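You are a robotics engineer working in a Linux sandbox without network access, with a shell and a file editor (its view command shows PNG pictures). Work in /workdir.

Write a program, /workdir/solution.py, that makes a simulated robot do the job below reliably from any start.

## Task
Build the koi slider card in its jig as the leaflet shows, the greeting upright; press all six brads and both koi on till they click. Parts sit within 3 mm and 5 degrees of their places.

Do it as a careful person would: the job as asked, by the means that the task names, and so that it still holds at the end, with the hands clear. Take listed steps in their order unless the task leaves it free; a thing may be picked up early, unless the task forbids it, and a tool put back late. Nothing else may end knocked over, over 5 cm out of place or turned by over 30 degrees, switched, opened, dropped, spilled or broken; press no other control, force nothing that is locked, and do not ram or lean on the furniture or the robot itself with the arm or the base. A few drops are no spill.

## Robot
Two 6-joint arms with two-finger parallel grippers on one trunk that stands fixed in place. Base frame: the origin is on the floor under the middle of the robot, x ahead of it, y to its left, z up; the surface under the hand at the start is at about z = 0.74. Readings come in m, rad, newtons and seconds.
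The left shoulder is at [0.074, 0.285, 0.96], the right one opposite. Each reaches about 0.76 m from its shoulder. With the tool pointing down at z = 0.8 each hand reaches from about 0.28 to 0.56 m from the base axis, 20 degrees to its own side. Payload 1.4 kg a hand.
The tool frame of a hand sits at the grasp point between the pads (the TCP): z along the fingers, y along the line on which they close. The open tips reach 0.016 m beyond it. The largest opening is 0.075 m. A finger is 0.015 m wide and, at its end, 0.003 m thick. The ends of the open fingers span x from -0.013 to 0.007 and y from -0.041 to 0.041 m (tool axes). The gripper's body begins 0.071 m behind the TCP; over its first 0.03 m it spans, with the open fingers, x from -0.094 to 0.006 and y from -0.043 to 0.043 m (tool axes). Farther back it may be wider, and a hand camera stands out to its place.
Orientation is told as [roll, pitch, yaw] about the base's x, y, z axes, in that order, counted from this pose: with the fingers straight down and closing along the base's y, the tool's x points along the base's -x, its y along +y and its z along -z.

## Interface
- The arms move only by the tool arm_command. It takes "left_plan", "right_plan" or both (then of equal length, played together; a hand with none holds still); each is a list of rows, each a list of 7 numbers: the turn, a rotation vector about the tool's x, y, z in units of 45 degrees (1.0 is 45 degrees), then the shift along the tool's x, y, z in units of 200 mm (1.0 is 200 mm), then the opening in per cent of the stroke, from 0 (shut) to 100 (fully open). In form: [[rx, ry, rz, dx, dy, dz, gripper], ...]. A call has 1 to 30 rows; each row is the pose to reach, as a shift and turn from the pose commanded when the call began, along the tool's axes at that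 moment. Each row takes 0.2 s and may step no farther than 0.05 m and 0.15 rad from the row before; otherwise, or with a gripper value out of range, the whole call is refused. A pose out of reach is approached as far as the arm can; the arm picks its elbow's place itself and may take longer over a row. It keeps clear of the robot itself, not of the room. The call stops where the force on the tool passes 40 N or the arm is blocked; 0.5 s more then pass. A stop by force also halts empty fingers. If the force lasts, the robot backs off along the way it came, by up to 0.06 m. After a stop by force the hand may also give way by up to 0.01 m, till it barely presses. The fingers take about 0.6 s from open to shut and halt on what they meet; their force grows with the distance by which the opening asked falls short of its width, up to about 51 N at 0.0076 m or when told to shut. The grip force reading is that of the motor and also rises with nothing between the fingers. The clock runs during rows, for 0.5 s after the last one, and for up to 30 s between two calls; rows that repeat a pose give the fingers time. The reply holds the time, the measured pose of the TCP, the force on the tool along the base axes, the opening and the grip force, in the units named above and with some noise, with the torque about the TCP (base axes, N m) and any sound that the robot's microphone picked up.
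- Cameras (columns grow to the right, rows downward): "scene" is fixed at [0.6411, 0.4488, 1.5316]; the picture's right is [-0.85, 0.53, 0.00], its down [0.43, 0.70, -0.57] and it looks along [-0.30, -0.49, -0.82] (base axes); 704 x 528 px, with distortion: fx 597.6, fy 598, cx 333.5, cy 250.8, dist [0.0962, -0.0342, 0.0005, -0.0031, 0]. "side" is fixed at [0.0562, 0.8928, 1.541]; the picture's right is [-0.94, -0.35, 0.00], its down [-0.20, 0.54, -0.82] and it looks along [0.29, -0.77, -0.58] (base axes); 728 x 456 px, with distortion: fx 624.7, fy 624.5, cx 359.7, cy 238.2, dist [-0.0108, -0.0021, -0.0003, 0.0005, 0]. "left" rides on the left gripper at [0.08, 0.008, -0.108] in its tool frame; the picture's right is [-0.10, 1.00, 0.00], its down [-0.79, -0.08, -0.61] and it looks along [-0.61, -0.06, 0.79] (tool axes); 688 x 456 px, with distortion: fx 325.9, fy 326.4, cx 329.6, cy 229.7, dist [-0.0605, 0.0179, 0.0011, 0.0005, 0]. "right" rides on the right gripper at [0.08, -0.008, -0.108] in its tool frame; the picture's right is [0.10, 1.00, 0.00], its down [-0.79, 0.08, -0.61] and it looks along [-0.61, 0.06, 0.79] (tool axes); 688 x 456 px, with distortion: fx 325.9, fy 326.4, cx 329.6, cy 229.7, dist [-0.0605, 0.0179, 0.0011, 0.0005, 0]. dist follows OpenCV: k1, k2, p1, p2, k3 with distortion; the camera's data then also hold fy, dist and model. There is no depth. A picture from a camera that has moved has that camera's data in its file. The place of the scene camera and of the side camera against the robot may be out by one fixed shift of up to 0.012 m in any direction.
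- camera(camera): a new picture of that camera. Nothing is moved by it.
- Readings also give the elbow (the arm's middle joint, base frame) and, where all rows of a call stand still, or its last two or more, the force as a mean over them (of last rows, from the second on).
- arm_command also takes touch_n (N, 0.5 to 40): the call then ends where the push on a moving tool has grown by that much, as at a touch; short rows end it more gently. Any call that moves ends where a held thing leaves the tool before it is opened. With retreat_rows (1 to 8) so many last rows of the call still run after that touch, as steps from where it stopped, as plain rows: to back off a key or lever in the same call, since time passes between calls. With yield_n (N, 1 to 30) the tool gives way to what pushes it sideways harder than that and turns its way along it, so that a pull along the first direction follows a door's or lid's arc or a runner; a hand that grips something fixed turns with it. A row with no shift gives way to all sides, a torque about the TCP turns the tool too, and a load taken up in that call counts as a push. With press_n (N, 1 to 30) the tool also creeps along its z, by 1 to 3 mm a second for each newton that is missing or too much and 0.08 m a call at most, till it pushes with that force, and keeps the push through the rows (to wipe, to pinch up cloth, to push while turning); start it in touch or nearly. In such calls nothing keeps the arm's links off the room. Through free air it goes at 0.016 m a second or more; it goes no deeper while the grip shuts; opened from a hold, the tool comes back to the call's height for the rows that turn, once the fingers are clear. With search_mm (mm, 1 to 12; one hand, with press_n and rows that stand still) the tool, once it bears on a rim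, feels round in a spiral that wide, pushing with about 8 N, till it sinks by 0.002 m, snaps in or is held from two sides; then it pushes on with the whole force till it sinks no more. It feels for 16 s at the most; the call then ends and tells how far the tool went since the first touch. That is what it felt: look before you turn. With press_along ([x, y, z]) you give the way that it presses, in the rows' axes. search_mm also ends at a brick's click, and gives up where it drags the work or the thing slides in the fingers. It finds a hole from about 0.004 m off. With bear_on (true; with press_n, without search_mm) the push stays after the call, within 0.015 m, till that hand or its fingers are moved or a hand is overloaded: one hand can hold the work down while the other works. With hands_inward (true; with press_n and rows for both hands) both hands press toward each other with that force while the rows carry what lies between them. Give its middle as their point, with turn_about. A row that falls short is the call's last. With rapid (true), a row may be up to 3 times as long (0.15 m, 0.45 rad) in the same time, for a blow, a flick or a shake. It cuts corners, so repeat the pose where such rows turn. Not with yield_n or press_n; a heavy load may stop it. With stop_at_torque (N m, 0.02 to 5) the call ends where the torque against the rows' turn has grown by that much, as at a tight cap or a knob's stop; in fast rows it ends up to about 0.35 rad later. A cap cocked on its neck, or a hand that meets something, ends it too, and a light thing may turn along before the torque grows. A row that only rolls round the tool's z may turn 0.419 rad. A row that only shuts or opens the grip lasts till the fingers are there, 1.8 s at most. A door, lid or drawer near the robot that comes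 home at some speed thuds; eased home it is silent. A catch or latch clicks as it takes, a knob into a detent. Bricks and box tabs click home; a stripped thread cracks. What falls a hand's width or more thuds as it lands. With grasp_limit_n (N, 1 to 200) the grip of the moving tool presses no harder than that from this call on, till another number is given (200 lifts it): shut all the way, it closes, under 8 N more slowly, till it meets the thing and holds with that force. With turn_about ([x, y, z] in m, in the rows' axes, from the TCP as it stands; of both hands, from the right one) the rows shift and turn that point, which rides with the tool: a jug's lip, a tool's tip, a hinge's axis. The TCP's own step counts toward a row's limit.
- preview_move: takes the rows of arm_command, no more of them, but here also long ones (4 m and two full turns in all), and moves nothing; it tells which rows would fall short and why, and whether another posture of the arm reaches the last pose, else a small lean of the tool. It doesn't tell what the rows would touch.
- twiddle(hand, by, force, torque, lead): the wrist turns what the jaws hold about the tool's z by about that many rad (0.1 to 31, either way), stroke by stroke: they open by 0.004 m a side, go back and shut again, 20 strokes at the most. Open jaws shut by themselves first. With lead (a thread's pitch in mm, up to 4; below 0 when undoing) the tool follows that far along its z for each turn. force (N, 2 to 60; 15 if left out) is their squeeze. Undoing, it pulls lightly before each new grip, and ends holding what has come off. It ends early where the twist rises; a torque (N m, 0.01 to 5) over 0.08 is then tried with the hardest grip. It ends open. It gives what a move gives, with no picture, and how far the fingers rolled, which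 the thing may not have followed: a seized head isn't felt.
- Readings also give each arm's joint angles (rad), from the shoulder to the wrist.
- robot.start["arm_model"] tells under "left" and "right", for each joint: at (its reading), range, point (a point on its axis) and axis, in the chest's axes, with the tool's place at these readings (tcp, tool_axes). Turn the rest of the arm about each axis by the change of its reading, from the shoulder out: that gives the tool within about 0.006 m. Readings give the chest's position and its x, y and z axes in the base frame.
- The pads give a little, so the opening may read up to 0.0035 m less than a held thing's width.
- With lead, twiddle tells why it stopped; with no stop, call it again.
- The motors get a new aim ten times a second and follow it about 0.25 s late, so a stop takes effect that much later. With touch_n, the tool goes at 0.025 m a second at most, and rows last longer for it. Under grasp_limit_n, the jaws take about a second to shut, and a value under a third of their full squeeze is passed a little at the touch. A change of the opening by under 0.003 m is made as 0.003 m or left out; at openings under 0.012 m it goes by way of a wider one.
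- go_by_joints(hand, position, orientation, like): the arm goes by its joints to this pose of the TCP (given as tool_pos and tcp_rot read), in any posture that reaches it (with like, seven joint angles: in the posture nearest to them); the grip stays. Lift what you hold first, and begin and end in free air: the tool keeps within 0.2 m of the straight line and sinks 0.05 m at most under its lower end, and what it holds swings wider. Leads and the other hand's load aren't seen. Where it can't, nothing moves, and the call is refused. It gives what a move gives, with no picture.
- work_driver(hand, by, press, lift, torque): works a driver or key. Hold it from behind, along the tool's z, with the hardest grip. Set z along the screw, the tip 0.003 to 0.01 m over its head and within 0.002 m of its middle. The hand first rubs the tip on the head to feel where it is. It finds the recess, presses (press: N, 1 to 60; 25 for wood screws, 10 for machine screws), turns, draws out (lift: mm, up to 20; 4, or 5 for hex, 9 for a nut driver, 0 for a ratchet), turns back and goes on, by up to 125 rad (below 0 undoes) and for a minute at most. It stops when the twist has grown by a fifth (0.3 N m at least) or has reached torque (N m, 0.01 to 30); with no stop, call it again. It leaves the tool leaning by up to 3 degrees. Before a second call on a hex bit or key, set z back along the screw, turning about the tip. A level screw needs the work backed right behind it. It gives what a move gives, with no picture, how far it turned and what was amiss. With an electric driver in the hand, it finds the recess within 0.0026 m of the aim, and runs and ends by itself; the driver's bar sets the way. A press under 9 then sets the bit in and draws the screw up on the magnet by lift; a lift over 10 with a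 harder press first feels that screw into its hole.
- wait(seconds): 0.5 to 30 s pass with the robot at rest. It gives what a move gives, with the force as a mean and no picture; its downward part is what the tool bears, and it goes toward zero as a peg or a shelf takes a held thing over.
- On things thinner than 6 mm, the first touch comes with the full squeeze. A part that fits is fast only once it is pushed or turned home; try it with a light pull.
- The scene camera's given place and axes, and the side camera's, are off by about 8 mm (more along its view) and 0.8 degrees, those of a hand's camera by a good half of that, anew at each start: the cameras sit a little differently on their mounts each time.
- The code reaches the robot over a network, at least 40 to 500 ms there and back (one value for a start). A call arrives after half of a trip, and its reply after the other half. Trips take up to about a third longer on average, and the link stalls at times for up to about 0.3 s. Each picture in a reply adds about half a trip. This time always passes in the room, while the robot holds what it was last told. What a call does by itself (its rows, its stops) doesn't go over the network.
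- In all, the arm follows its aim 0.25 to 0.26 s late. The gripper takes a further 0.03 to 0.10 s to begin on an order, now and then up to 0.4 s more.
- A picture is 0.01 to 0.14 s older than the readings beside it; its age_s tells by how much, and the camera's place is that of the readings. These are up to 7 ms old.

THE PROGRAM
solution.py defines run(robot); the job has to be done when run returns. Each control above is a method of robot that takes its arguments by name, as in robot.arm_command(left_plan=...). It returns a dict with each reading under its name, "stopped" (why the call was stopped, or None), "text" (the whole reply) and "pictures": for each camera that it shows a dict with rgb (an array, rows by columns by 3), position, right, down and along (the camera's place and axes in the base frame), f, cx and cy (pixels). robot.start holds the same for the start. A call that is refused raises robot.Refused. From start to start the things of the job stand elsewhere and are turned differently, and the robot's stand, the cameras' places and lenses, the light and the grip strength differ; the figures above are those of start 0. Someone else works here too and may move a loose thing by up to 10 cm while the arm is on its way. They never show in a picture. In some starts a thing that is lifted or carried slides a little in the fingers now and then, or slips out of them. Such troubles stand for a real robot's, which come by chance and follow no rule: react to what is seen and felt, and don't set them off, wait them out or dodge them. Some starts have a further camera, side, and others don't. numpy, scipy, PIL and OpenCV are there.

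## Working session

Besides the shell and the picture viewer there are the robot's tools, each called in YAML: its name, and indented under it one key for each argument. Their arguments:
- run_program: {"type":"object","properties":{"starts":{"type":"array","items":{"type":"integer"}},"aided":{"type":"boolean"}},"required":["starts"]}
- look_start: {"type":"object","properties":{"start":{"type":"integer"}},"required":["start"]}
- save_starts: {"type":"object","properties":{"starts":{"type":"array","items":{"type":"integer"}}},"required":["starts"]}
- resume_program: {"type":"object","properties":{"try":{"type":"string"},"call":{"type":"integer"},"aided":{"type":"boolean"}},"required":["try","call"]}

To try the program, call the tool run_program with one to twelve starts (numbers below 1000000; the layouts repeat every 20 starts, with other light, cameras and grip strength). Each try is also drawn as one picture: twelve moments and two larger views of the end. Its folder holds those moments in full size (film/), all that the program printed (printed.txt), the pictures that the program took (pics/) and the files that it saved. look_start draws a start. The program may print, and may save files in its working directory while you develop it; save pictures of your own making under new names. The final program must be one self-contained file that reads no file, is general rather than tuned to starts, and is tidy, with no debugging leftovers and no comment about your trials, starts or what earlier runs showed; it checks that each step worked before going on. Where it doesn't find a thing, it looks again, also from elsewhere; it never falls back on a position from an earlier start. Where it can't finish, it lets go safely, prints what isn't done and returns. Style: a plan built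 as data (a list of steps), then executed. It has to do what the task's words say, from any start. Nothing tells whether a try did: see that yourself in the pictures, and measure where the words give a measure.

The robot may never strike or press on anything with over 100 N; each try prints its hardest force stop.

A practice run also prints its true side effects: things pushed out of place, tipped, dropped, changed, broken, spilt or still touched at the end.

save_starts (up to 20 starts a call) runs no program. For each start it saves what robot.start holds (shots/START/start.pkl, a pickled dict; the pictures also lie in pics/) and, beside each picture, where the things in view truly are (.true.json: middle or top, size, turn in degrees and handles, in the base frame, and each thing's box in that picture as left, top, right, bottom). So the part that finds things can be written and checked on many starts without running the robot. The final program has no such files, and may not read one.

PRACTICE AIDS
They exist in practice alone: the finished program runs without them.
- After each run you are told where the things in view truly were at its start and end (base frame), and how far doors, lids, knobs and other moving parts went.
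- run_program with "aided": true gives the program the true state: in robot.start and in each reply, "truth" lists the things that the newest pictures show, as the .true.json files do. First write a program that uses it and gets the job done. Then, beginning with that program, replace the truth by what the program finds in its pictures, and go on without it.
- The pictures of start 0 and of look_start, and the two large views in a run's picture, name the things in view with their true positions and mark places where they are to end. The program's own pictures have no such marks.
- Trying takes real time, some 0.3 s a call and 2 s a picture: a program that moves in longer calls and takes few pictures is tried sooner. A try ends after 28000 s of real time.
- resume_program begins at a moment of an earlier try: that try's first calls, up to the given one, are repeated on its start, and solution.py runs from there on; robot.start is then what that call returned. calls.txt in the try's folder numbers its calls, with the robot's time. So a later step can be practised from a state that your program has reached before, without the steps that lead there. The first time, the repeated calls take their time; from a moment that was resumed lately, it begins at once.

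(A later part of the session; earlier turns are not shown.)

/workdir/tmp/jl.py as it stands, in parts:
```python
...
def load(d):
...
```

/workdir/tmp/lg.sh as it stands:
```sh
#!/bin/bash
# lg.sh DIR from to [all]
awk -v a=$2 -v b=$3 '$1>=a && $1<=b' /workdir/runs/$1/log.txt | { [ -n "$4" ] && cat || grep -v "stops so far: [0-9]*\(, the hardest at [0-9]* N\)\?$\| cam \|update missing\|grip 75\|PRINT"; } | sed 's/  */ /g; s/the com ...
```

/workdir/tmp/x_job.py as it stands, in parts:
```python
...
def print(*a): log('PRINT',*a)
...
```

```bash
cd /workdir; tmp/lg.sh 031_start117 991 1300
```

```text
991 fit koi seen 205 sup 0.81 [22.9 -0.4 10.1 0 0 0.2] mv [0.9 -0.4 0.1 0 0 3.2] T [0.1 1.5 0.9] y-90 t0
991 ##### step 18 koi on the near slider
994 fit slider seen 38 sup 0.21 [-22.3 -19.5 3 0 0 0] mv [-0.3 0.5 0 0 0 0] T [-0.7 19.5 0] y-2 t0
994 fit slider seen 30 sup 0.23 [-22.2 -15.9 3 0 0 0] mv [-0.2 -0.9 0 0 0 0] T [-0.8 15.9 0] y-2 t0
994 fit slider seen 33 sup 0.15 [-22.9 -9.5 3 0 0 0] mv [-0.9 0.5 0 0 0 0] T [-0.1 9.5 0] y-2 t0
994 fit slider seen 37 sup 0.08 [-22.5 -2.7 3 0 0 0] mv [-0.5 2.3 0 0 0 0] T [-0.5 2.7 0] y-2 t0
994 fit slider seen 36 sup 0.89 [-22.9 0 3 0 0 0] mv [-0.9 0 0 0 0 0] T [-0.1 0 0] y-2 t0
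994 fit slider seen 36 sup 0.08 [-22.5 4.9 3 0 0 0] mv [-0.5 -0.1 0 0 0 0] T [-0.5 -4.9 0] y-2 t0
994 fit slider seen 26 sup 0.15 [-22.7 10.8 3 0 0 0] mv [-0.7 0.8 0 0 0 0] T [-0.3 -10.8 0] y-2 t0
994 fit slider seen 24 sup 0.25 [-22.8 14.6 3 0 0 0] mv [-0.8 -0.4 0 0 0 0] T [-0.2 -14.6 0] y-2 t0
994 fit slider seen 36 sup 0.33 [-22.4 20.1 3 0 0 0] mv [-0.4 0.1 0 0 0 0] T [-0.6 -20.1 0] y-2 t0
996 fit slider seen 21 sup 0.29 [-21.7 -20.1 3 0 0 0] mv [0.3 -0.1 0 0 0 0] T [-1.3 20.1 0] y-2 t0
996 fit slider seen 17 sup 0.18 [-21.6 -13.9 3 0 0 0] mv [0.4 1.1 0 0 0 0] T [-1.4 13.9 0] y-2 t0
996 fit slider seen 29 sup 0.03 [-21.6 -9.4 3 0 0 0] mv [0.4 0.6 0 0 0 0] T [-1.4 9.4 0] y-2 t0
996 fit slider seen 27 sup 0.07 [-21.6 -5.3 3 0 0 0] mv [0.4 -0.3 0 0 0 0] T [-1.4 5.3 0] y-2 t0
996 fit slider seen 32 sup 0.78 [-22.8 -0.3 3 0 0 0] mv [-0.8 -0.3 0 0 0 0] T [-0.2 0.3 0] y-2 t0
996 fit slider seen 25 sup 0.32 [-21.8 8.6 3 0 0 0] mv [0.2 3.6 0 0 0 0] T [-1.2 -8.6 0] y-2 t0
996 fit slider seen 28 sup 0.25 [-21.7 8.8 3 0 0 0] mv [0.3 -1.2 0 0 0 0] T [-1.3 -8.8 0] y-2 t0
996 fit slider seen 18 sup 0.17 [-21.7 14.1 3 0 0 0] mv [0.3 -0.9 0 0 0 0] T [-1.3 -14.1 0] y-2 t0
996 fit slider seen 30 sup 0.30 [-21.2 17.8 3 0 0 0] mv [0.8 -2.2 0 0 0 0] T [-1.8 -17.8 0] y-2 t0
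998 fit slider seen 30 sup 0.00 [-22 -20 3 0 0 0] mv [0 0 0 0 0 0] T [-1 20 0] y-2 t0
998 fit slider seen 21 sup 0.19 [-22.3 -14.7 3 0 0 0] mv [-0.3 0.3 0 0 0 0] T [-0.7 14.7 0] y-2 t0
998 fit slider seen 23 sup 0.22 [-22.2 -9.9 3 0 0 0] mv [-0.2 0.1 0 0 0 0] T [-0.8 9.9 0] y-2 t0
998 fit slider seen 32 sup 0.22 [-22 -4.6 3 0 0 0] mv [0 0.4 0 0 0 0] T [-1 4.6 0] y-2 t0
998 fit slider seen 35 sup 0.57 [-22.6 0.2 3 0 0 0] mv [-0.6 0.2 0 0 0 0] T [-0.4 -0.2 0] y-2 t0
998 fit slider seen 35 sup 0.34 [-22.2 3 3 0 0 0] mv [-0.2 -2 0 0 0 0] T [-0.8 -3 0] y-2 t0
998 fit slider seen 32 sup 0.12 [-21.9 7.7 3 0 0 0] mv [0.1 -2.3 0 0 0 0] T [-1.1 -7.7 0] y-2 t0
998 fit slider seen 30 sup 0.00 [-22 15 3 0 0 0] mv [0 0 0 0 0 0] T [-1 -15 0] y-2 t0
998 fit slider seen 39 sup 0.00 [-22 20 3 0 0 0] mv [0 0 0 0 0 0] T [-1 -20 0] y-2 t0
998 === koi left at [-90.4 -291.2 8 0 0 -0.3] final cost 0.89 grip [-90.4 -289.3 28.6 0 -30 -90.3] seat [-22.8 -0.2 10 0 0 0] release [-22.8 1.8 30.6 
1000 fit koi seen 120 sup 0.29 [-87.7 -292.1 8.3 0 0 -1.7] mv [2.7 -0.9 0.3 0 0.1 -24.6] T [1.6 -3.8 -0.3] y-91 t0
1010 fit slider seen 39 sup 0.21 [-22.7 -18.4 3 0 0 0] mv [-0.7 1.6 0 0 0 0] T [-0.3 18.4 0] y-2 t0
1010 fit slider seen 32 sup 0.28 [-22.7 -16.1 3 0 0 0] mv [-0.7 -1.1 0 0 0 0] T [-0.3 16.1 0] y-2 t0
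1010 fit slider seen 34 sup 0.09 [-22.5 -9.1 3 0 0 0] mv [-0.5 0.9 0 0 0 0] T [-0.5 9.1 0] y-2 t0
1010 fit slider seen 36 sup 0.14 [-22.4 -1.7 3 0 0 0] mv [-0.4 3.3 0 0 0 0] T [-0.6 1.7 0] y-2 t0
1010 fit slider seen 36 sup 0.86 [-23 0.1 3 0 0 0] mv [-1 0.1 0 0 0 0] T [0 -0.1 0] y-2 t0
1010 fit slider seen 35 sup 0.11 [-22.3 3.9 3 0 0 0] mv [-0.3 -1.1 0 0 0 0] T [-0.7 -3.9 0] y-2 t0
1010 fit slider seen 25 sup 0.20 [-22.8 10.7 3 0 0 0] mv [-0.8 0.7 0 0 0 0] T [-0.2 -10.7 0] y-2 t0
1010 fit slider seen 25 sup 0.20 [-22.7 14.7 3 0 0 0] mv [-0.7 -0.3 0 0 0 0] T [-0.3 -14.7 0] y-2 t0
1010 fit slider seen 37 sup 0.32 [-22.4 20.4 3 0 0 0] mv [-0.4 0.4 0 0 0 0] T [-0.6 -20.4 0] y-2 t0
1012 fit slider seen 23 sup 0.22 [-22.2 -19.8 3 0 0 0] mv [-0.2 0.2 0 0 0 0] T [-0.8 19.8 0] y-2 t0
1012 fit slider seen 16 sup 0.00 [-21.8 -13.9 3 0 0 0] mv [0.2 1.1 0 0 0 0] T [-1.2 13.9 0] y-2 t0
1012 fit slider seen 17 sup 0.00 [-21.8 -10.1 3 0 0 0] mv [0.2 -0.1 0 0 0 0] T [-1.2 10.1 0] y-2 t0
1012 fit slider seen 27 sup 0.07 [-21.6 -4.4 3 0 0 0] mv [0.4 0.6 0 0 0 0] T [-1.4 4.4 0] y-2 t0
1012 fit slider seen 33 sup 0.97 [-23 -0.3 3 0 0 0] mv [-1 -0.3 0 0 0 0] T [0 0.3 0] y-2 t0
1012 fit slider seen 37 sup 0.22 [-22.7 2.3 3 0 0 0] mv [-0.7 -2.7 0 0 0 0] T [-0.3 -2.3 0] y-2 t0
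1012 fit slider seen 16 sup 0.12 [-22.1 10 3 0 0 0] mv [-0.1 0 0 0 0 0] T [-0.9 -10 0] y-2 t0
1012 fit slider seen 21 sup 0.33 [-22.7 13.2 3 0 0 0] mv [-0.7 -1.8 0 0 0 0] T [-0.3 -13.2 0] y-2 t0
1012 fit slider seen 21 sup 0.29 [-21.8 18.1 3 0 0 0] mv [0.2 -1.9 0 0 0 0] T [-1.2 -18.1 0] y-2 t0
1014 fit slider seen 31 sup 0.00 [-22 -20 3 0 0 0] mv [0 0 0 0 0 0] T [-1 20 0] y-2 t0
1014 fit slider seen 21 sup 0.10 [-22.2 -15.3 3 0 0 0] mv [-0.2 -0.3 0 0 0 0] T [-0.8 15.3 0] y-2 t0
1014 fit slider seen 21 sup 0.29 [-22.4 -11 3 0 0 0] mv [-0.4 -1 0 0 0 0] T [-0.6 11 0] y-2 t0
1014 fit slider seen 35 sup 0.26 [-22.2 -4.3 3 0 0 0] mv [-0.2 0.7 0 0 0 0] T [-0.8 4.3 0] y-2 t0
1014 fit slider seen 32 sup 0.53 [-22.8 -0.3 3 0 0 0] mv [-0.8 -0.3 0 0 0 0] T [-0.2 0.3 0] y-2 t0
1014 fit slider seen 33 sup 0.30 [-22.5 5 3 0 0 0] mv [-0.5 0 0 0 0 0] T [-0.5 -5 0] y-2 t0
1014 fit slider seen 34 sup 0.12 [-21.9 8.7 3 0 0 0] mv [0.1 -1.3 0 0 0 0] T [-1.1 -8.7 0] y-2 t0
1014 fit slider seen 30 sup 0.03 [-22 14 3 0 0 0] mv [0 -1 0 0 0 0] T [-1 -14 0] y-2 t0
1014 fit slider seen 38 sup 0.00 [-22 20 3 0 0 0] mv [0 0 0 0 0 0] T [-1 -20 0] y-2 t0
1014 === koi left at [-85.9 -296.1 8 0 0 -0.6] final cost 1.25 grip [-85.9 -294.2 28.6 0 -30 -90.6] seat [-23 -0.1 10 0 0 0] release [-23 1.8 30.6 0 -
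1016 fit koi seen 120 sup 0.94 [-86.5 -296.4 8.2 0 0 -1.3] mv [-0.6 -0.2 0.2 0 0 -12.7] T [0.5 0.4 -0.2] y-91 t0
1019 lower left -1.6 calls 3 miss [0.1 0.1 1.6 -3.6 -2.9 2.9] lag 3.9 Fz -0.5
1020 fit koi seen 120 sup 0.94 [-86.5 -296.3 8.2 0 0 -1.1] mv [0.1 0.1 0.1 -0.1 0 2.6] T [0.4 0.4 -0.3] y-91 t0
1024 lower left -1.0 calls 4 miss [0.8 0 1 -4.7 -2.8 1.7] lag 4.5 Fz -0.6
1025 grip 0 width 21.7 force 27.4
1026 fit koi seen 120 sup 0.86 [-86.7 -296.1 8.6 0 0 -2.2] mv [-0.3 0.2 -0.7 0.5 0.1 -17.9] T [-0.4 0.2 0.4] y-92 t2
1030 fit koi seen 140 sup 0.61 [-23.7 -0.2 40.5 0.5 0.2 0.2] mv [0 0 0 0.4 0 1.6] T [-0.3 0.3 0.4] y-90 t2
1034 lower left -0.3 calls 4 miss [1.3 0.3 0.3 -0.4 -2.3 1.7] lag 3.7 Fz 0.0
1035 fit koi seen 145 sup 0.66 [-24 -0.2 25.5 0.1 0.1 0] mv [0 0 0 0.8 0 0.5] T [0 0.3 0.5] y-90 t2
1044 lower left 4.4 calls 9 miss [-2.9 1 -4.4 3.8 8.3 -0.4] lag 12.4 Fz 3.6
1046 fit koi seen 139 sup 0.71 [-24.3 -0.6 32.1 0 0.4 -0.1] mv [0 0 0 0.7 0 -0.7] T [0.2 0.7 0.9] y-90 t2
1049 lower left -0.8 calls 3 miss [0.4 0.2 0.8 -0.2 6.3 0.7] lag 4.2 Fz 1.4
1050 fit koi seen 144 sup 0.64 [-23 -0.2 25.2 0 -0.4 -0.1] mv [0 0 0 0.4 0.1 -0.6] T [0 1.3 0.8] y-90 t2
1061 lower left 1.4 calls 11 miss [-1.5 1 -1.4 3.5 6.6 -3.1] lag 12.4 Fz 3.4
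1062 grip 0 width 21.4 force 54.5
1063 press 10 F [0.0, -0.2, 9.4] tool [-22.1 1 28.7 0.4 -29.9 -88.8] w 21.4
1064 press 14 F [1.3, 0.4, 14.3] tool [-22.3 1.9 27.7 0.6 -29.8 -88.8] w 21.4
1065 press 17 F [1.0, 0.9, 17.2] tool [-22.8 1.9 27.2 0.4 -29.7 -88.7] w 21.4
1066 press 20 F [0.4, 0.0, 19.6] tool [-23.3 2.3 26.6 0.2 -29.6 -88.6] w 21.4
1067 press 23 F [-0.4, -0.4, 21.0] tool [-24.2 2.8 25.8 0.1 -29.6 -88.4] w 21.4
1068 press 26 F [1.1, 0.3, 24.4] tool [-26.9 3.3 24.4 -0.2 -29.5 -88.2] w 21.4
1069 press 29 F [0.6, -0.1, 27.1] tool [-28.2 3.8 21.6 -0.5 -29.4 -88.1] w 21.4
1070 press 0 F [-1.2, 0.3, 2.0] tool [-24.7 1.1 30.4 0.8 -30.3 -88.8] w 21.4
1074 fit koi seen 123 sup 0.86 [-84.8 -296 44.9 -0.4 -0.1 -1.4] mv [-0.1 0 0.1 1.2 0.1 0] T [0.7 1.1 0.1] y-92 t1
1080 lower left -1.3 calls 6 miss [0 -0.1 1.3 2.1 0.8 1] lag 3.1 Fz 0.3
1081 fit koi seen 86 sup 0.87 [-86.6 -296.2 21 -0.1 0 -1.4] mv [0 0 0 0.3 0.2 -2.6] T [-0.5 0.3 0] y-92 t2
1085 lower left 0.5 calls 4 miss [0.5 -0.8 -0.5 -5.1 -2.1 -5.6] lag 3.3 Fz 0.0
1086 grip 39.4 width 39.4 force 0.0
1091 fit slider seen 41 sup 0.17 [-22.5 -19.1 3 0 0 0] mv [-0.5 0.9 0 0 0 0] T [-1.5 21.1 0] y2 t0
1091 fit slider seen 33 sup 0.24 [-22.3 -15.9 3 0 0 0] mv [-0.3 -0.9 0 0 0 0] T [-1.7 17.9 0] y2 t0
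1091 fit slider seen 30 sup 0.17 [-22.5 -11 3 0 0 0] mv [-0.5 -1 0 0 0 0] T [-1.5 13 0] y2 t0
1091 fit slider seen 37 sup 0.05 [-22.6 -4.6 3 0 0 0] mv [-0.6 0.4 0 0 0 0] T [-1.4 6.6 0] y2 t0
1091 fit slider seen 36 sup 0.56 [-22.7 1.9 3 0 0 0] mv [-0.7 1.9 0 0 0 0] T [-1.3 0.1 0] y2 t0
1091 fit slider seen 36 sup 0.56 [-22.7 1.9 3 0 0 0] mv [-0.7 -3.1 0 0 0 0] T [-1.3 0.1 0] y2 t0
1091 fit slider seen 30 sup 0.17 [-22.6 9.1 3 0 0 0] mv [-0.6 -0.9 0 0 0 0] T [-1.4 -7.1 0] y2 t0
1091 fit slider seen 25 sup 0.16 [-22.4 14.8 3 0 0 0] mv [-0.4 -0.2 0 0 0 0] T [-1.6 -12.8 0] y2 t0
1091 fit slider seen 34 sup 0.38 [-22.1 20.3 3 0 0 0] mv [-0.1 0.3 0 0 0 0] T [-1.9 -18.3 0] y2 t0
1093 fit slider seen 23 sup 0.26 [-21.8 -20.1 3 0 0 0] mv [0.2 -0.1 0 0 0 0] T [-2.2 22.1 0] y2 t0
1093 fit slider seen 18 sup 0.11 [-21.6 -13.8 3 0 0 0] mv [0.4 1.2 0 0 0 0] T [-2.4 15.8 0] y2 t0
1093 fit slider seen 23 sup 0.13 [-21.6 -11.5 3 0 0 0] mv [0.4 -1.5 0 0 0 0] T [-2.4 13.5 0] y2 t0
1093 fit slider seen 25 sup 0.00 [-21.7 -4.2 3 0 0 0] mv [0.3 0.8 0 0 0 0] T [-2.3 6.2 0] y2 t0
1093 fit slider seen 35 sup 0.69 [-22.5 1.4 3 0 0 0] mv [-0.5 1.4 0 0 0 0] T [-1.5 0.6 0] y2 t0
1093 fit slider seen 36 sup 0.67 [-22.4 1.5 3 0 0 0] mv [-0.4 -3.5 0 0 0 0] T [-1.6 0.5 0] y2 t0
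1093 fit slider seen 20 sup 0.35 [-21.8 10.6 3 0 0 0] mv [0.2 0.6 0 0 0 0] T [-2.2 -8.6 0] y2 t0
1093 fit slider seen 17 sup 0.06 [-21.6 11.7 3 0 0 0] mv [0.4 -3.3 0 0 0 0] T [-2.4 -9.7 0] y2 t0
1093 fit slider seen 27 sup 0.15 [-21.6 18.2 3 0 0 0] mv [0.4 -1.8 0 0 0 0] T [-2.4 -16.2 0] y2 t0
1095 fit slider seen 29 sup 0.00 [-22 -20 3 0 0 0] mv [0 0 0 0 0 0] T [-2 22 0] y2 t0
1095 fit slider seen 22 sup 0.00 [-22 -15 3 0 0 0] mv [0 0 0 0 0 0] T [-2 17 0] y2 t0
1095 fit slider seen 23 sup 0.35 [-22.1 -8.6 3 0 0 0] mv [-0.1 1.4 0 0 0 0] T [-1.9 10.6 0] y2 t0
1095 fit slider seen 32 sup 0.22 [-22.2 -7.2 3 0 0 0] mv [-0.2 -2.2 0 0 0 0] T [-1.8 9.2 0] y2 t0
1095 fit slider seen 34 sup 0.26 [-22.1 2 3 0 0 0] mv [-0.1 2 0 0 0 0] T [-1.9 0 0] y2 t0
1095 fit slider seen 32 sup 0.34 [-21.9 2.3 3 0 0 0] mv [0.1 -2.7 0 0 0 0] T [-2.1 -0.3 0] y2 t0
1095 fit slider seen 31 sup 0.16 [-22.1 8.2 3 0 0 0] mv [-0.1 -1.8 0 0 0 0] T [-1.9 -6.2 0] y2 t0
1095 fit slider seen 31 sup 0.00 [-22 15 3 0 0 0] mv [0 0 0 0 0 0] T [-2 -13 0] y2 t0
1095 fit slider seen 39 sup 0.05 [-22.1 21.1 3 0 0 0] mv [-0.1 1.1 0 0 0 0] T [-1.9 -19.1 0] y2 t0
1095 === koi right at [-86.5 -296.3 8.2 0 0 -1.1] final cost 1.38 grip [-86.7 -308.5 28 0 -40 88.9] seat [-22.5 1.4 10 0 0 0] release [-22.5 -10.8 29.
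1099 fit koi seen 119 sup 0.95 [-88.2 -295.4 8.6 0 0 -1.1] mv [-1.7 0.8 0.3 -0.2 0 0.1] T [1.1 0.5 -0.6] y-91 t0
1102 lower left -1.6 calls 3 miss [1.1 -0.3 1.6 -2.6 -1 0.9] lag 0.7 Fz 0.6
1103 fit koi seen 102 sup 0.94 [-88.3 -295.6 8.5 0 0 -0.8] mv [-0.1 -0.1 -0.1 -0.2 0 6.1] T [1.2 0.6 -0.5] y-91 t0
1108 lower left -1.0 calls 5 miss [0.1 0 1 -0.7 0.5 2.2] lag 0.7 Fz 0.2
1109 grip 0 width 21.7 force 28.0
1110 fit koi seen 81 sup 0.90 [-88.6 -295.7 8.7 -0.1 0 -0.6] mv [-0.3 -0.2 -0.8 -0.6 -0.1 3.4] T [0.5 0.8 0.3] y-91 t1
1114 fit koi seen 101 sup 0.70 [-22.9 1.8 44.2 0.5 -0.3 0] mv [0 -0.1 -0.3 -0.3 -0.1 -0.8] T [2 0.4 0.8] y-90 t1
1118 lower left -1.6 calls 4 miss [0.4 0.2 1.6 -0.3 0.3 -2.8] lag 2.7 Fz 0.8
1119 fit koi seen 160 sup 0.74 [-22.9 1.2 24.4 0 0 0.2] mv [0 0 0 -0.4 -0.1 1] T [0.9 -0.1 0.6] y-90 t1
1128 lower left 4.6 calls 9 miss [-3.1 -2.8 -4.6 -12.3 10.1 0.4] lag 13.0 Fz 1.4
1130 fit koi seen 119 sup 0.68 [-24.1 0.5 27.5 -0.3 0.5 0.1] mv [0 0 0 -0.4 -0.1 1.9] T [1.1 0.5 0.5] y-90 t0
1134 lower left -3.8 calls 4 miss [1.1 1 3.8 -0.3 -2.3 -0.1] lag 1.5 Fz -0.2
1135 fit koi seen 164 sup 0.77 [-23.7 0.4 22.2 0 0.1 0] mv [0 0 0 -0.5 -0.2 -0.1] T [0.7 0.7 0.8] y-90 t0
1144 lower left 4.1 calls 9 miss [-2.9 -4.2 -4.1 -13.5 13.9 -3.1] lag 13.6 Fz 2.5
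1146 fit koi seen 119 sup 0.69 [-24.7 0.6 28.1 -0.3 0.3 0.1] mv [0 0 -0.1 -0.4 -0.1 1.3] T [0.7 0.4 -0.1] y-90 t0
1151 lower left -1.9 calls 5 miss [-0.7 -0.3 1.9 -1.4 2.4 0.5] lag 1.0 Fz 0.6
1152 fit koi seen 117 sup 0.78 [-21.8 3.2 24.1 0.1 -0.1 0] mv [0 0 0 -0.4 -0.2 0.8] T [0.8 -0.1 0.8] y-90 t1
1162 lower left 4.1 calls 10 miss [-2.6 -4.3 -4.1 -13.3 11.3 -2.8] lag 13.2 Fz 2.6
1164 fit koi seen 117 sup 0.73 [-23.6 1.6 28.4 -0.4 0.5 0.1] mv [0 0 0 -0.3 -0.1 1.3] T [0.6 0.5 0.6] y-90 t0
1168 lower left -3.4 calls 4 miss [0.3 0.3 3.4 3.6 0.2 5.8] lag -3.4 Fz -0.5
1169 fit koi seen 127 sup 0.73 [-22.7 -0.3 22.6 -0.2 0 -0.4] mv [0 0 0 -0.7 -0.1 -0.7] T [-0.3 1.4 0.4] y-91 t0
1183 lower left 0.8 calls 14 miss [-1.8 -2.8 -0.8 -12.4 9.4 -1.3] lag 12.5 Fz 2.5
1184 grip 0 width 21.4 force 54.2
1185 press 10 F [-3.5, -3.8, 9.9] tool [-24.2 -10.5 25 -0.1 -40.4 90.1] w 21.4
1186 >> heard: snap
1186 press 14 F [-1.4, -0.3, 13.6] tool [-26.1 -11 23 0.2 -39.9 89.7] w 21.4
1187 press 0 F [0.1, 0.9, 0.9] tool [-22.9 -10.2 28.5 -0.9 -40.6 90.2] w 21.4
1188 fit koi seen 174 sup 0.76 [-22.8 3 10.5 0 0 -0.8] mv [-0.2 0.7 0.5 0 0 -11.1] T [1.8 -0.9 1.5] y-91 t1
1190 fit koi seen 171 sup 0.74 [-22.6 2.1 10.5 0 0 0.2] mv [-0.1 0.6 0.5 0.1 0 0.4] T [0.6 0 1.5] y-90 t2
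1192 fit koi seen 174 sup 0.75 [-21.9 1.8 10.3 0 0 0.1] mv [0 0.2 0.3 0.1 0 0.2] T [-0.1 -0.7 1.7] y-90 t2
1194 fit koi seen 175 sup 0.72 [-22 1.3 10.2 0 0 0.3] mv [0 0.2 0.2 0.1 0 3.2] T [0 -0.2 1.8] y-90 t2
1196 fit koi seen 171 sup 0.69 [-22 1.1 10.2 0 0 0.2] mv [-0.1 0.2 0.2 0.2 0 2.5] T [0.1 0 1.7] y-90 t2
1198 grip 27.4 width 27.3 force 0.1
1201 fit koi seen 227 sup 0.62 [-21.2 0.4 10.3 0 0 5.8] mv [0.8 0.4 0.3 0 0 102] T [0.5 -0.3 0.7] y-83 t0
1203 cpu 234 real 2104
```

```bash
cd /workdir; for s in 119 116 118 100 113; do d=runs/031_start$s; echo "-- $s"; a=$(grep '##### step 17' $d/log.txt | awk '{print $1}'); tmp/lg.sh 031_start$s $a 9999 | grep -v "fit slider" | awk '/===/{print} /lower left/{l=$0} /grip 0 width 2[0-9.]* force 5/{print l; p=1} p{print} /#####/{p=0}' | grep -v "press 1\|press 2\|grip 0\|#####" | cut -c1-140; done
```

```text
-- 119
796 === koi left at [-90.8 -191.1 8 0 0 0.4] final cost 0.55 grip [-90.8 -191.5 28.9 0 -20 -89.6] seat [22.4 0.2 10 0 0 0] release [22.4 -0.
828 lower left 0.2 calls 10 miss [-1.8 1 -0.2 6.2 7.1 -2.1] lag 10.1 Fz 3.7
831 >> heard: snap
832 press 0 F [-0.7, 0.4, -0.3] tool [23.5 -1.3 28.3 1.1 -20.4 -92] w 21.3
833 fit koi seen 179 sup 0.64 [23.5 -1.1 10.1 0 0 0.3] mv [0 0.2 0.1 -0.2 0 5] T [0.5 2.1 1.9] y-90 t2
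835 fit koi seen 181 sup 0.65 [23.9 -0.8 10.2 0 0 0] mv [0 -0.1 0.2 -0.1 0 -1] T [0.1 1.9 1.8] y-90 t2
836 grip 39.3 width 39.5 force 0.1
839 fit koi seen 205 sup 0.78 [23.6 -0.8 10.2 0 0 0.1] mv [1.6 -0.8 0.2 0 0 2.5] T [-0.6 1.9 0.8] y-91 t0
846 === koi right at [-90.2 -290.9 8 0 0 0.4] final cost 1.07 grip [-90.1 -300.8 28.6 0 -30 90.4] seat [-21.7 0 10 0 0 0] release [-21.7 -9.
881 lower left 0.7 calls 13 miss [-2.2 -2.1 -0.7 -10 13.7 0.1] lag 12.1 Fz 2.5
886 >> heard: snap | stops so far: 1 | stopped in row 4 (right hand): the arm was blocked (hand on something outside); 
887 press 0 F [2.1, 0.7, 0.3] tool [-19.9 -6.6 29.1 -0.3 -30.7 90.2] w 21.3
888 fit koi seen 190 sup 0.76 [-20.3 4.4 10.4 0 0 -0.3] mv [-0.1 0.5 0.4 0 0 -5.6] T [0.3 -0.3 0.6] y-91 t0
890 fit koi seen 188 sup 0.71 [-19.7 2.4 10.3 0 0 -0.3] mv [-0.1 0.3 0.3 0.1 0 -2.5] T [-0.3 1.7 0.7] y-91 t0
892 fit koi seen 188 sup 0.71 [-21 3.2 10.4 0 0 0.4] mv [-0.1 0.5 0.4 0.1 0 -0.7] T [0 -0.1 1.6] y-90 t1
894 fit koi seen 188 sup 0.70 [-21.1 0.3 10.2 0 0 0.1] mv [0 0.2 0.2 0.1 0 -1.5] T [0.1 -0.3 0.8] y-90 t1
895 grip 27.3 width 27.3 force 0.0
900 fit koi seen 221 sup 0.73 [-22.5 1.1 10.5 0 0 5.3] mv [-0.5 1.1 0.5 0.1 0 92.5] T [1.7 -2 0.5] y-85 t0
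902 cpu 141 real 1484
-- 116
764 === koi left at [-90 -190.3 8 0 0 0.8] final cost 1.15 grip [-91.6 -188.4 27.2 6.9 -29.8 -92.7] seat [22 -0.9 10 0 0 0] release [20.4 1 
798 lower left 0.6 calls 14 miss [-2.5 1.5 -0.6 8 10.3 -1] lag 12.4 Fz 3.5
803 >> heard: snap
804 press 0 F [-4.8, 2.2, 1.1] tool [23 -0.7 29 6.3 -29.8 -93.3] w 21.3
805 fit koi seen 182 sup 0.77 [23.4 -2.6 10 0 0 0.1] mv [0.1 0.1 0 0.1 0 1.9] T [0.6 0.7 1] y-90 t0
807 fit koi seen 183 sup 0.74 [24.3 -1.5 10.1 0 0 0.2] mv [0 -0.1 0.1 0 0 1.7] T [-0.3 -0.4 0.9] y-90 t0
809 fit koi seen 183 sup 0.73 [24.4 -1.2 10.1 0 0 0.1] mv [0 0 0.1 -0.1 0 -0.1] T [-0.4 -0.7 0.9] y-91 t0
811 fit koi seen 183 sup 0.74 [24.3 -1.1 10.1 0 0 0] mv [0 0 0.1 -0.1 0 0.1] T [-0.3 -0.8 0.9] y-91 t0
813 fit koi seen 183 sup 0.75 [24.1 -0.5 10.1 0 0 -0.4] mv [0 0 0.1 -0.1 0 -0.1] T [-0.1 -1.4 0.9] y-91 t1
814 grip 27.3 width 27.3 force 0.0
817 fit koi seen 213 sup 0.82 [23.1 -1.6 10.6 0 0 -1] mv [1.1 -1.6 0.6 0 0 -17.9] T [0.8 -0.3 0.4] y-92 t0
825 === koi right at [-90.2 -291.3 8 0 0 0.8] final cost 1.40 grip [-90.1 -303.5 27.7 0 -40 90.8] seat [-21.5 -0.3 10 0 0 0] release [-21.5 
863 lower left 0.6 calls 16 miss [-2.1 -3.9 -0.6 -22.2 6.8 -5.2] lag 17.0 Fz 4.0
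866 >> heard: snap
867 press 0 F [0.5, 0.1, 0.4] tool [-21.6 -9.1 27.2 0 -40.6 89.6] w 21.5
868 fit koi seen 172 sup 0.54 [-20.9 4.2 10.4 0 0 0.4] mv [-0.1 0.4 0.4 0 0 7.4] T [0 -2.1 0.6] y-90 t1
870 fit koi seen 167 sup 0.57 [-19.6 2.4 10.4 0 0 0.1] mv [-0.1 0.4 0.4 0.1 0 1.1] T [-1.4 -0.3 0.6] y-91 t1
872 fit koi seen 165 sup 0.58 [-19.7 2.5 10.2 0 0 0] mv [0 0.3 0.2 0.1 0 -0.1] T [-1.3 -0.4 0.7] y-91 t1
874 fit koi seen 167 sup 0.62 [-19.5 0.3 10.3 0 0 -0.1] mv [-0.1 0.3 0.3 0 0 -0.7] T [-1.5 -0.2 0.7] y-91 t1
875 grip 27.5 width 27.4 force 0.1
878 fit koi seen 228 sup 0.71 [-19.9 0.7 10.4 0 0 3.6] mv [2.1 0.7 0.4 -0.1 0 63.5] T [-0.9 -1.6 0.6] y-87 t0
880 cpu 155 real 1581
-- 118
777 === koi right at [-90.3 -190.2 8 0 0 0.2] final cost 0.24 grip [-90.3 -193.3 28 0 0 90.2] seat [21.9 -0.5 10 0 0 0] release [21.9 -3.7 3
811 lower left 1.4 calls 13 miss [-1.5 -0.6 -1.4 0.2 8.7 1.5] lag 12.9 Fz 5.1
815 >> heard: snap
816 press 0 F [0.1, 0.1, 2.1] tool [22.6 -2.8 29.5 -0.9 0.7 89.2] w 21.4
817 fit koi seen 171 sup 0.71 [22.4 1.3 10.2 0 0 0.1] mv [-0.1 0.6 0.2 0 0 5.8] T [-0.4 -1.2 0.8] y-91 t1
819 fit koi seen 172 sup 0.70 [22.5 1.1 10.1 0 0 0.1] mv [0 0 0.1 0 0 1] T [-0.5 -1 0.9] y-91 t1
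821 fit koi seen 171 sup 0.70 [22.4 0.8 10.1 0 0 0.1] mv [0 0 0.1 0 0 -0.1] T [-0.4 -0.7 0.9] y-91 t1
822 grip 39.4 width 39.6 force 0.2
825 fit koi seen 198 sup 0.81 [22.6 0.8 10.2 0 0 0.3] mv [0.6 0.8 0.2 0 0 4.5] T [-0.6 -0.7 0.8] y-91 t0
832 === koi right at [-90.2 -291.3 8 0 0 0.1] final cost 0.29 grip [-90.2 -294.4 28 0 0 90.1] seat [-21.8 -0.5 10 0 0 0] release [-21.8 -3.7
864 lower left 1.7 calls 12 miss [-0.9 0.5 -1.7 -0.5 9.1 -3.7] lag 12.2 Fz 5.2
868 >> heard: snap
869 press 0 F [0.2, -1.0, 0.1] tool [-22.2 -2 29.6 -0.7 0.3 90.4] w 21.4
870 fit koi seen 173 sup 0.57 [-22.2 1.7 10.2 0 0 0.9] mv [-0.2 0.7 0.2 0 0 9.1] T [1.2 -1.6 0.8] y-90 t0
872 fit koi seen 169 sup 0.64 [-21.1 1 10.1 0 0 0.4] mv [0 0.1 0.1 0.1 0 2.7] T [0.1 -1 0.8] y-91 t1
874 fit koi seen 168 sup 0.62 [-20.8 0.8 10.1 0 0 0.2] mv [0 0 0.1 0.1 0 1.1] T [-0.1 -0.7 0.9] y-91 t1
875 grip 27.4 width 27.6 force 0.2
878 fit koi seen 202 sup 0.65 [-21.9 1 10.2 0 0 -2] mv [0.1 1 0.2 0 0 -34.3] T [0.8 -1 0.8] y-93 t0
880 cpu 173 real 1619
-- 100
819 === koi right at [-89.7 -190.2 8 0 0 1.3] final cost 0.47 grip [-89.6 -195.1 28 0 0 -88.7] seat [22.4 -0.8 10 0 0 0] release [22.4 -5.7 
855 lower left 1.4 calls 13 miss [-1.6 -1.8 -1.4 -12.7 9.4 0.1] lag 13.3 Fz 3.7
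859 >> heard: snap
860 press 0 F [-1.0, -0.7, 0.9] tool [23.5 -5.5 29.6 1 0.5 -89.9] w 21.6
861 fit koi seen 178 sup 0.80 [23.5 0.1 10.2 0 0 0] mv [0 -0.6 0.2 0 0 0.8] T [-0.5 1 1.8] y-91 t1
862 grip 39.6 width 39.5 force 0.0
865 fit koi seen 199 sup 0.89 [22.4 0.6 10 0 0 0] mv [0.4 0.6 0 0 0 0.1] T [0.6 0.5 1] y-91 t0
872 === koi right at [-90.5 -291.3 8 0 0 0.9] final cost 0.29 grip [-90.4 -294.5 28 0 0 90.9] seat [-21.6 -1.9 10 0 0 0] release [-21.6 -5.1
-- 113
741 === koi left at [-90 -189.9 8 0 0 -0.4] final cost 0.35 grip [-90 -192.6 28.7 0 -10 -90.4] seat [21.7 0.7 10 0 0 0] release [21.7 -2 30.
790 lower left 0.5 calls 11 miss [-0.8 0.7 -0.5 1.4 1.4 -3.2] lag 8.6 Fz 3.2
795 >> heard: snap
796 press 0 F [1.2, -0.3, 0.7] tool [22.2 -2.1 29.4 0.2 -10 -90.5] w 21.3
797 fit koi seen 184 sup 0.74 [22 1 10.2 0 0 0.2] mv [0 -0.1 0.2 -0.1 0 0.8] T [0 0.1 0.8] y-91 t0
799 fit koi seen 182 sup 0.76 [22 0.7 10.2 0 0 0.1] mv [0 0 0.2 -0.1 0 0] T [0 0.4 0.8] y-91 t0
800 grip 39.3 width 39.3 force 0.0
803 fit koi seen 213 sup 0.78 [21.9 0.4 10 0 0 0.2] mv [-0.1 0.4 0 0 0 2.7] T [0.1 0.7 1] y-91 t0
810 === koi left at [-89.9 -290.5 8 0 0 0.3] final cost 0.89 grip [-89.9 -288.6 28.6 0 -30 -89.7] seat [-22.3 -0.3 10 0 0 0] release [-22.3 
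844 lower left 1.2 calls 13 miss [-2.2 1.6 -1.2 7.7 9.5 -2.6] lag 12.6 Fz 4.4
849 >> heard: snap
850 press 0 F [1.1, 0.0, 2.0] tool [-21.4 1.1 28.7 -0.1 -30.2 -87.4] w 21.3
851 fit koi seen 182 sup 0.81 [-21.2 -1.2 10.3 0 0 -0.8] mv [-0.2 -0.5 0.3 0.1 0 -9.3] T [0.2 0.3 0.7] y-91 t1
853 fit koi seen 181 sup 0.81 [-21.3 -1.2 10.1 0 0 -0.2] mv [-0.1 -0.2 0.1 0.1 0 -1] T [0.3 0.3 0.9] y-91 t0
855 fit koi seen 181 sup 0.81 [-21.3 -1.4 10.1 0 0 -0.2] mv [0 -0.2 0.1 0.1 0 0.3] T [0.3 0.5 0.9] y-91 t0
857 fit koi seen 182 sup 0.80 [-21.1 -1 10.1 0 0 -0.1] mv [0 -0.1 0.1 0 0 0] T [0.1 1.1 0.9] y-91 t0
859 fit koi seen 182 sup 0.80 [-21.2 -0.6 10.1 0 0 0] mv [0 0 0.1 0 0 -0.4] T [0.2 0.7 0.9] y-91 t0
860 grip 27.3 width 27.3 force 0.0
863 fit koi seen 208 sup 0.77 [-21 -0.6 10.3 0 0 0.1] mv [1 -0.6 0.3 0 0 2.1] T [0 1.7 0.7] y-90 t0
865 cpu 143 real 1386
```

```bash
cd /workdir; cat tmp/plantest.py; cat src/sub.py src/build.py src/resume.py; ls tmp/*.pkl shots | head -60 | tr '\n' ' '; python3 -c "
import pickle
s=pickle.load(open('shots/0/start.pkl','rb'))
m=s['arm_model']['right']
for k in m: print(k, m[k])
"
```

```text
import sys,pickle,json,glob,time,os
from core import *
import core
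OFFS={0:(0,0),1:(0,150),2:(-100,0),3:(100,0),4:(50,50),5:(0,50),6:(100,150),7:(0,50),8:(50,50),9:(50,200),10:(50,150),11:(50,0),12:(0,100),13:(0,200),14:(-50,0),15:(-50,0),16:(50,100),17:(0,200),18:(-50,0),19:(0,150)}
def truth(k):
    T={}
    for f in glob.glob(f'../shots/{k}/pics/*.true.json'):
        for t in json.load(open(f))['things']: T[(t['name'],tuple(t['centre']))]=t
    return list(T.values())
def make(k):
    class R: pass
    r=R(); r.start=pickle.load(open(f'../shots/{k}/start.pkl','rb')); S=Job(r)
    c=np.array([487+OFFS[k][0],-55+OFFS[k][1],749.])
    for a in S.arms: a.stand=frame(-c)
    def add(n,x,y,z): S.loose.append(Thing(n,SHAPES[n],frame((x,y,z))))
    if os.path.exists(f'found_{k}.pkl'):
        S.loose=[Thing(n,SHAPES[n],p) for n,p in pickle.load(open(f'found_{k}.pkl','rb'))]; return S
    for x in (-24,24,72): add('strip',x,-245,10)
    for n,x in (('banner',-160),('teal band',-90),('mint band',-15),('blue band',60)): add(n,x,245,10)
    for y in (-190,-290): add('koi',-90,y,8); add('lily pad',-160,y,10)
    for t in truth(k):
        for n in ('slider','brad'):
            if n in t['name']: p=np.array(t['centre'])*1000-c; add(n,p[0],p[1],0 if p[2]>2 else -9)
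    return S
def ang(T):
    R=(T@DOWN)[:3,:3]; return 'l%.0f r%.0f'%(np.degrees(np.arctan2(-T[2,0],-T[2,2])),np.degrees(np.arcsin(T[2,1])))
def desc(m):
    a,b=m.part.pose@m.hold,m.seat@m.hold; q,_=m.arm.postures([a,b],0)
    return '%s%s%s c%.1f y%.0f %s%s e%.0f/%.0f'%(m.part.kind[:4],m.arm.side[0].upper(),'' if m.final else '>(%.0f,%.0f t%.0f)'%(*m.seat[:2,3],np.degrees(tilt(m.seat))),m.cost,m.hold[1,3],ang(a),'' if ang(a)==ang(b) else '/'+ang(b),*np.degrees(q[:,2]))
if __name__=='__main__':
  for k in eval(sys.argv[1]):
    S=make(k); out=[]; t=time.time()
    for st in PLAN:
      for _ in range(5):
        parts=[p for p in S.loose if p.kind==st.kind]
        if not parts: break
        m=next_move(S,parts,frame(st.seat))
        if m is None: out.append(st.kind+' NONE '+str(parts[0].pose[:3,3].round())); p=parts[0]
        else: out.append(desc(m)); p=m.part; S.working=m.arm
        if m is None or m.final: S.loose.remove(p); p.pose=frame(st.seat); S.built.append(p); break
        p.pose=m.seat
        if p.kind=='brad':
            if tilt(p.pose)<0.6: p.pose=frame((*m.seat[:2,3],0))
            elif 1.4<tilt(p.pose)<2:
                z=p.pose[:3,2]; R=turn(np.array([-z[1],z[0],0])/norm(z[:2])*np.pi/2); p.pose=p.pose.copy(); p.pose[:3,:3]=R; p.pose[2,3]=7
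    print(k,'%.0fs'%(time.time()-t),' | '.join(out),flush=True)
def sub(f,a,b,n=1):
    f=f if f.startswith('/') else '/workdir/src/'+f
    s=open(f).read(); assert s.count(a)>=1,('MISSING',f,a); assert n!=1 or s.count(a)==1,('MANY',f,a); open(f,'w').write(s.replace(a,b))
def between(f,a,b,new):
    f=f if f.startswith('/') else '/workdir/src/'+f
    s=open(f).read(); i=s.index(a); j=s.index(b,i) if b else len(s); open(f,'w').write(s[:i]+new+s[j:])
import sys,glob
def core(): return ''.join(open(f).read() for f in sorted(glob.glob('/workdir/src/[a-r]_*.py')))
if __name__=='__main__':
    s=core(); open('/workdir/tmp/core.py','w').write(s)
    for f in sys.argv[1:]: s+='\n\n'+open(f).read()
    open('/workdir/solution.py','w').write(s)
import sys,pickle,zlib,base64,os
d,k=sys.argv[1],int(sys.argv[2]); last=int(sys.argv[3]) if len(sys.argv)>3 else 99; first=int(sys.argv[4]) if len(sys.argv)>4 else k
n,b=pickle.load(open(f'/workdir/runs/{d}/states.pkl','rb'))[k]
total=len([l for l in open(f'/workdir/runs/{d}/calls.txt') if l.split() and l.split()[0].rstrip(':.').isdigit()]); own=len(pickle.load(open(f'/workdir/runs/{d}/rec.pkl','rb'))[1]) if os.path.exists(f'/workdir/runs/{d}/rec.pkl') else total
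open('/workdir/tmp/x_blob.py','w').write(f"FIRST,LAST={first},{last}\nBLOB={base64.b64encode(zlib.compress(b))!r}\n")
os.system('cd /workdir/src; python3 build.py ../tmp/dev.py ../tmp/x_job.py ../tmp/x_blob.py '+' '.join(sys.argv[5:])); print('resume at call',n+total-own,total,own)
tmp/ba14.pkl tmp/found_14.pkl tmp/found_15.pkl tmp/found_18.pkl tmp/found_3.pkl tmp/found_6.pkl tmp/found_9.pkl tmp/looks_020_start0.pkl tmp/looks_020_start2.pkl tmp/plat.pkl tmp/rows.pkl  shots: 0 1 10 11 12 13 14 15 16 17 18 19 2 3 4 5 6 7 8 9 at [0.24086, 0.17925, 0.0, 1.70327, 1.26222, 1.56608, 0.2412]
range [[-2.58309, 3.01942], [-1.53589, 2.05949], [0.0, 0.0], [0.03491, 3.05433], [-1.53589, 1.53589], [0.03491, 3.10669], [-2.05949, 2.05949]]
point [[0.06, -0.3, -0.0409], [0.0794, -0.2952, 0.0], [0.0794, -0.2952, 0.0], [0.1251, -0.284, 0.2598], [0.3694, -0.224, 0.2418], [0.4076, -0.2147, 0.1676], [0.3691, -0.2239, 0.1325]]
axis [[0.0, 0.0, 1.0], [-0.2385, 0.9712, 0.0], [0.0, 0.0, 0.0], [-0.2385, 0.9712, 0.0], [-0.2385, 0.9712, 0.0], [-0.9712, -0.2385, 0.0031], [-0.0042, 0.0038, -1.0]]
slides [False, False, False, False, False, False, False]
tcp [0.3245, -0.2234, 0.0016]
tool_axes [[-1.0, 0.0005, 0.0042], [0.0005, 1.0, 0.0038], [-0.0042, 0.0038, -1.0]]
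```

```bash
cd /workdir; for l in $(seq 0 19); do f=$(ls -d runs/0[23]*_start$l runs/0[23]*_start$((l+100)) 2>/dev/null | while read d; do grep -q "known brad" $d/log.txt 2>/dev/null && echo $d; done | tail -1); echo "L$l $f: $(grep 'known brad' $f/log.txt 2>/dev/null| head -6 | sed 's/.*known brad //; s/\] .*/]/' | tr '\n' ' ')"; done
```

```text
L0 runs/031_start100: [-43 -120.1 0 0 0 0] [111.6 94.4 -9 0 0 0] [-219.3 1.3 -9 0 0 0] [-174.4 -82 0 0 0 0] [-219.9 -369.9 -9 0 0 0] [-97.2 -119 0 0 0 0] 
L1 runs/029_start1: [-33.9 -122 0 0 0 0] [-199.2 238.3 0 0 0 0] [92.1 86 0 0 0 0] [-106.1 -77.9 0 0 0 0] [95.8 -95.9 0 0 0 0] [-156 -381.1 2.5 180 0 0] 
L2 runs/031_start102: [-166.3 -46 0 0 0 0] [-218.4 24.7 -9 0 0 0] [-140.4 -337.3 0 0 0 0] [-205.3 -241.3 0 0 0 0] [-161.5 -249.5 0 0 0 0] [-173.6 -338.7 0 0 0 0] 
L3 runs/027_start3: [-190.2 71.2 0 0 0 0] [98.3 110.1 0 0 0 0] [-223.9 -32.4 -9 0 0 0] [-208.4 43.2 0 0 0 0] [-221 -105.1 -9 0 0 0] 
L4 runs/029_start4: [-144.2 0.1 0 0 0 0] [114 -84.2 -9 0 0 0] [-196.3 335.6 0 0 0 0] [73.6 129.2 0 0 0 0] [-61.9 -136 0 0 0 0] [-113.7 -356.1 0 0 0 0] 
L5 runs/029_start5: [-136.2 86.1 0 0 0 0] [34.2 124.9 0 0 0 0] [118.2 -121 2.5 180 0 0] [-191.1 -74.9 0 0 0 0] [-221.7 -205.3 -9 0 0 0] [-100.9 -101.8 0 0 0 0] 
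L6 runs/027_start6: [72.5 122.2 0 0 0 0] [-128.3 45.4 0 0 0 0] [-223.3 281.7 -9 0 0 0] [-143.3 -119 0 0 0 0] [-227.8 -96.9 -9 0 0 0] 
L7 runs/029_start7: [12.2 -122 0 0 0 0] [-219.5 370.8 -9 0 0 0] [-227.8 160.9 2.5 180 0 0] [-175.4 -146.2 0 0 0 0] [-221.9 -18.5 -9 0 0 0] [-160.2 -246.4 0 0 0 0] 
L8 runs/031_start108: [-165.1 14 0 0 0 0] [-37 -123 0 0 0 0] [-197.2 222.4 0 0 0 0] [96.7 -23.8 0 0 0 0] [-206.1 -98.9 0 0 0 0] [-218.3 -139.9 -9 0 0 0] 
L9 runs/029_start9: [-158.2 30.1 0 0 0 0] [-216.2 122.4 -4.5 40.1 0 -60] [-221.1 47 -9 0 0 0] [-56.9 -137 0 0 0 0] [-207.1 -216.2 0 0 0 0] [99.5 -135.6 0 0 0 0] 
L10 runs/031_start110: [-209.3 205.5 0 0 0 0] [120.7 -89.2 -9 0 0 0] [-95.9 -80.6 0 0 0 0] [-224.9 -81.8 -9 0 0 0] [-137.3 -143.8 0 0 0 0] [-111.9 -343.9 0 0 0 0] 
L11 runs/029_start11: [-173.1 85.9 0 0 0 0] [-208.1 115 0 0 0 0] [83.1 118.7 0 0 0 0] [-120.3 -113.1 0 0 0 0] [-6.4 -356.4 0 0 0 0] [-168.4 -143.1 0 0 0 0] 
L12 runs/031_start112: [-218 -3.6 -9 0 0 0] [-210.7 29.1 -2 90 0 -90] [-192.1 -59.9 0 0 0 0] [-205.1 -107.9 0 0 0 0] [-221 -214.5 -9 0 0 0] [-132.5 -349.5 0 0 0 0] 
L13 runs/031_start113: [113.5 184.3 -9 0 0 0] [-191.2 -44.1 0 0 0 0] [-220.8 -107.9 -9 0 0 0] [-176.3 -110 0 0 0 0] [-129.2 -230.2 0 0 0 0] [-204.3 -288.7 0 0 0 0] 
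L14 runs/031_start114: [-126.1 121.9 0 0 0 0] [-232.8 57.9 2.5 180 0 0] [-207.8 -6 0 0 0 0] [-140.2 -146 0 0 0 0] [-107.2 -123.9 0 0 0 0] [-208.1 -243.1 0 0 0 0] 
L15 runs/031_start115: [-131.2 119.2 0 0 0 0] [-137.1 41 0 0 0 0] [-206.3 154.6 0 0 0 0] [-161.5 -59.1 0 0 0 0] [-226.1 9.4 2.5 180 0 0] [-204.4 -29.8 0 0 0 0] 
L16 runs/031_start116: [-103.1 133.3 0 0 0 0] [-155.1 -37 0 0 0 0] [-221.7 -96.2 -9 0 0 0] [-108.8 -139.9 0 0 0 0] [-108.8 -105 0 0 0 0] [62.2 -125.8 0 0 0 0] 
L17 runs/031_start117: [-193.2 30.1 0 0 0 0] [-222.5 300.5 -9 0 0 0] [-224.8 147.4 -9 0 0 0] [113.2 -11 -9 0 0 0] [-207.2 -325 0 0 0 0] [-201.6 -375.2 -9 0 0 0] 
L18 runs/031_start118: [-152.6 110.3 0 0 0 0] [10.3 -116 0 0 0 0] [-202.4 279.4 0 0 0 0] [-209.3 104.4 0 0 0 0] [-217.3 157.9 -2 90 0 -170] [-159.2 -15 0 0 0 0] 
L19 runs/031_start119: [92.9 -46.8 0 0 0 0] [-203.5 146.4 0 0 0 0] [70.4 130 0 0 0 0] [-231.9 -3.6 2.5 180 0 0] [-144 -150 0 0 0 0] [-174.7 -330.6 0 0 0 0] 
```

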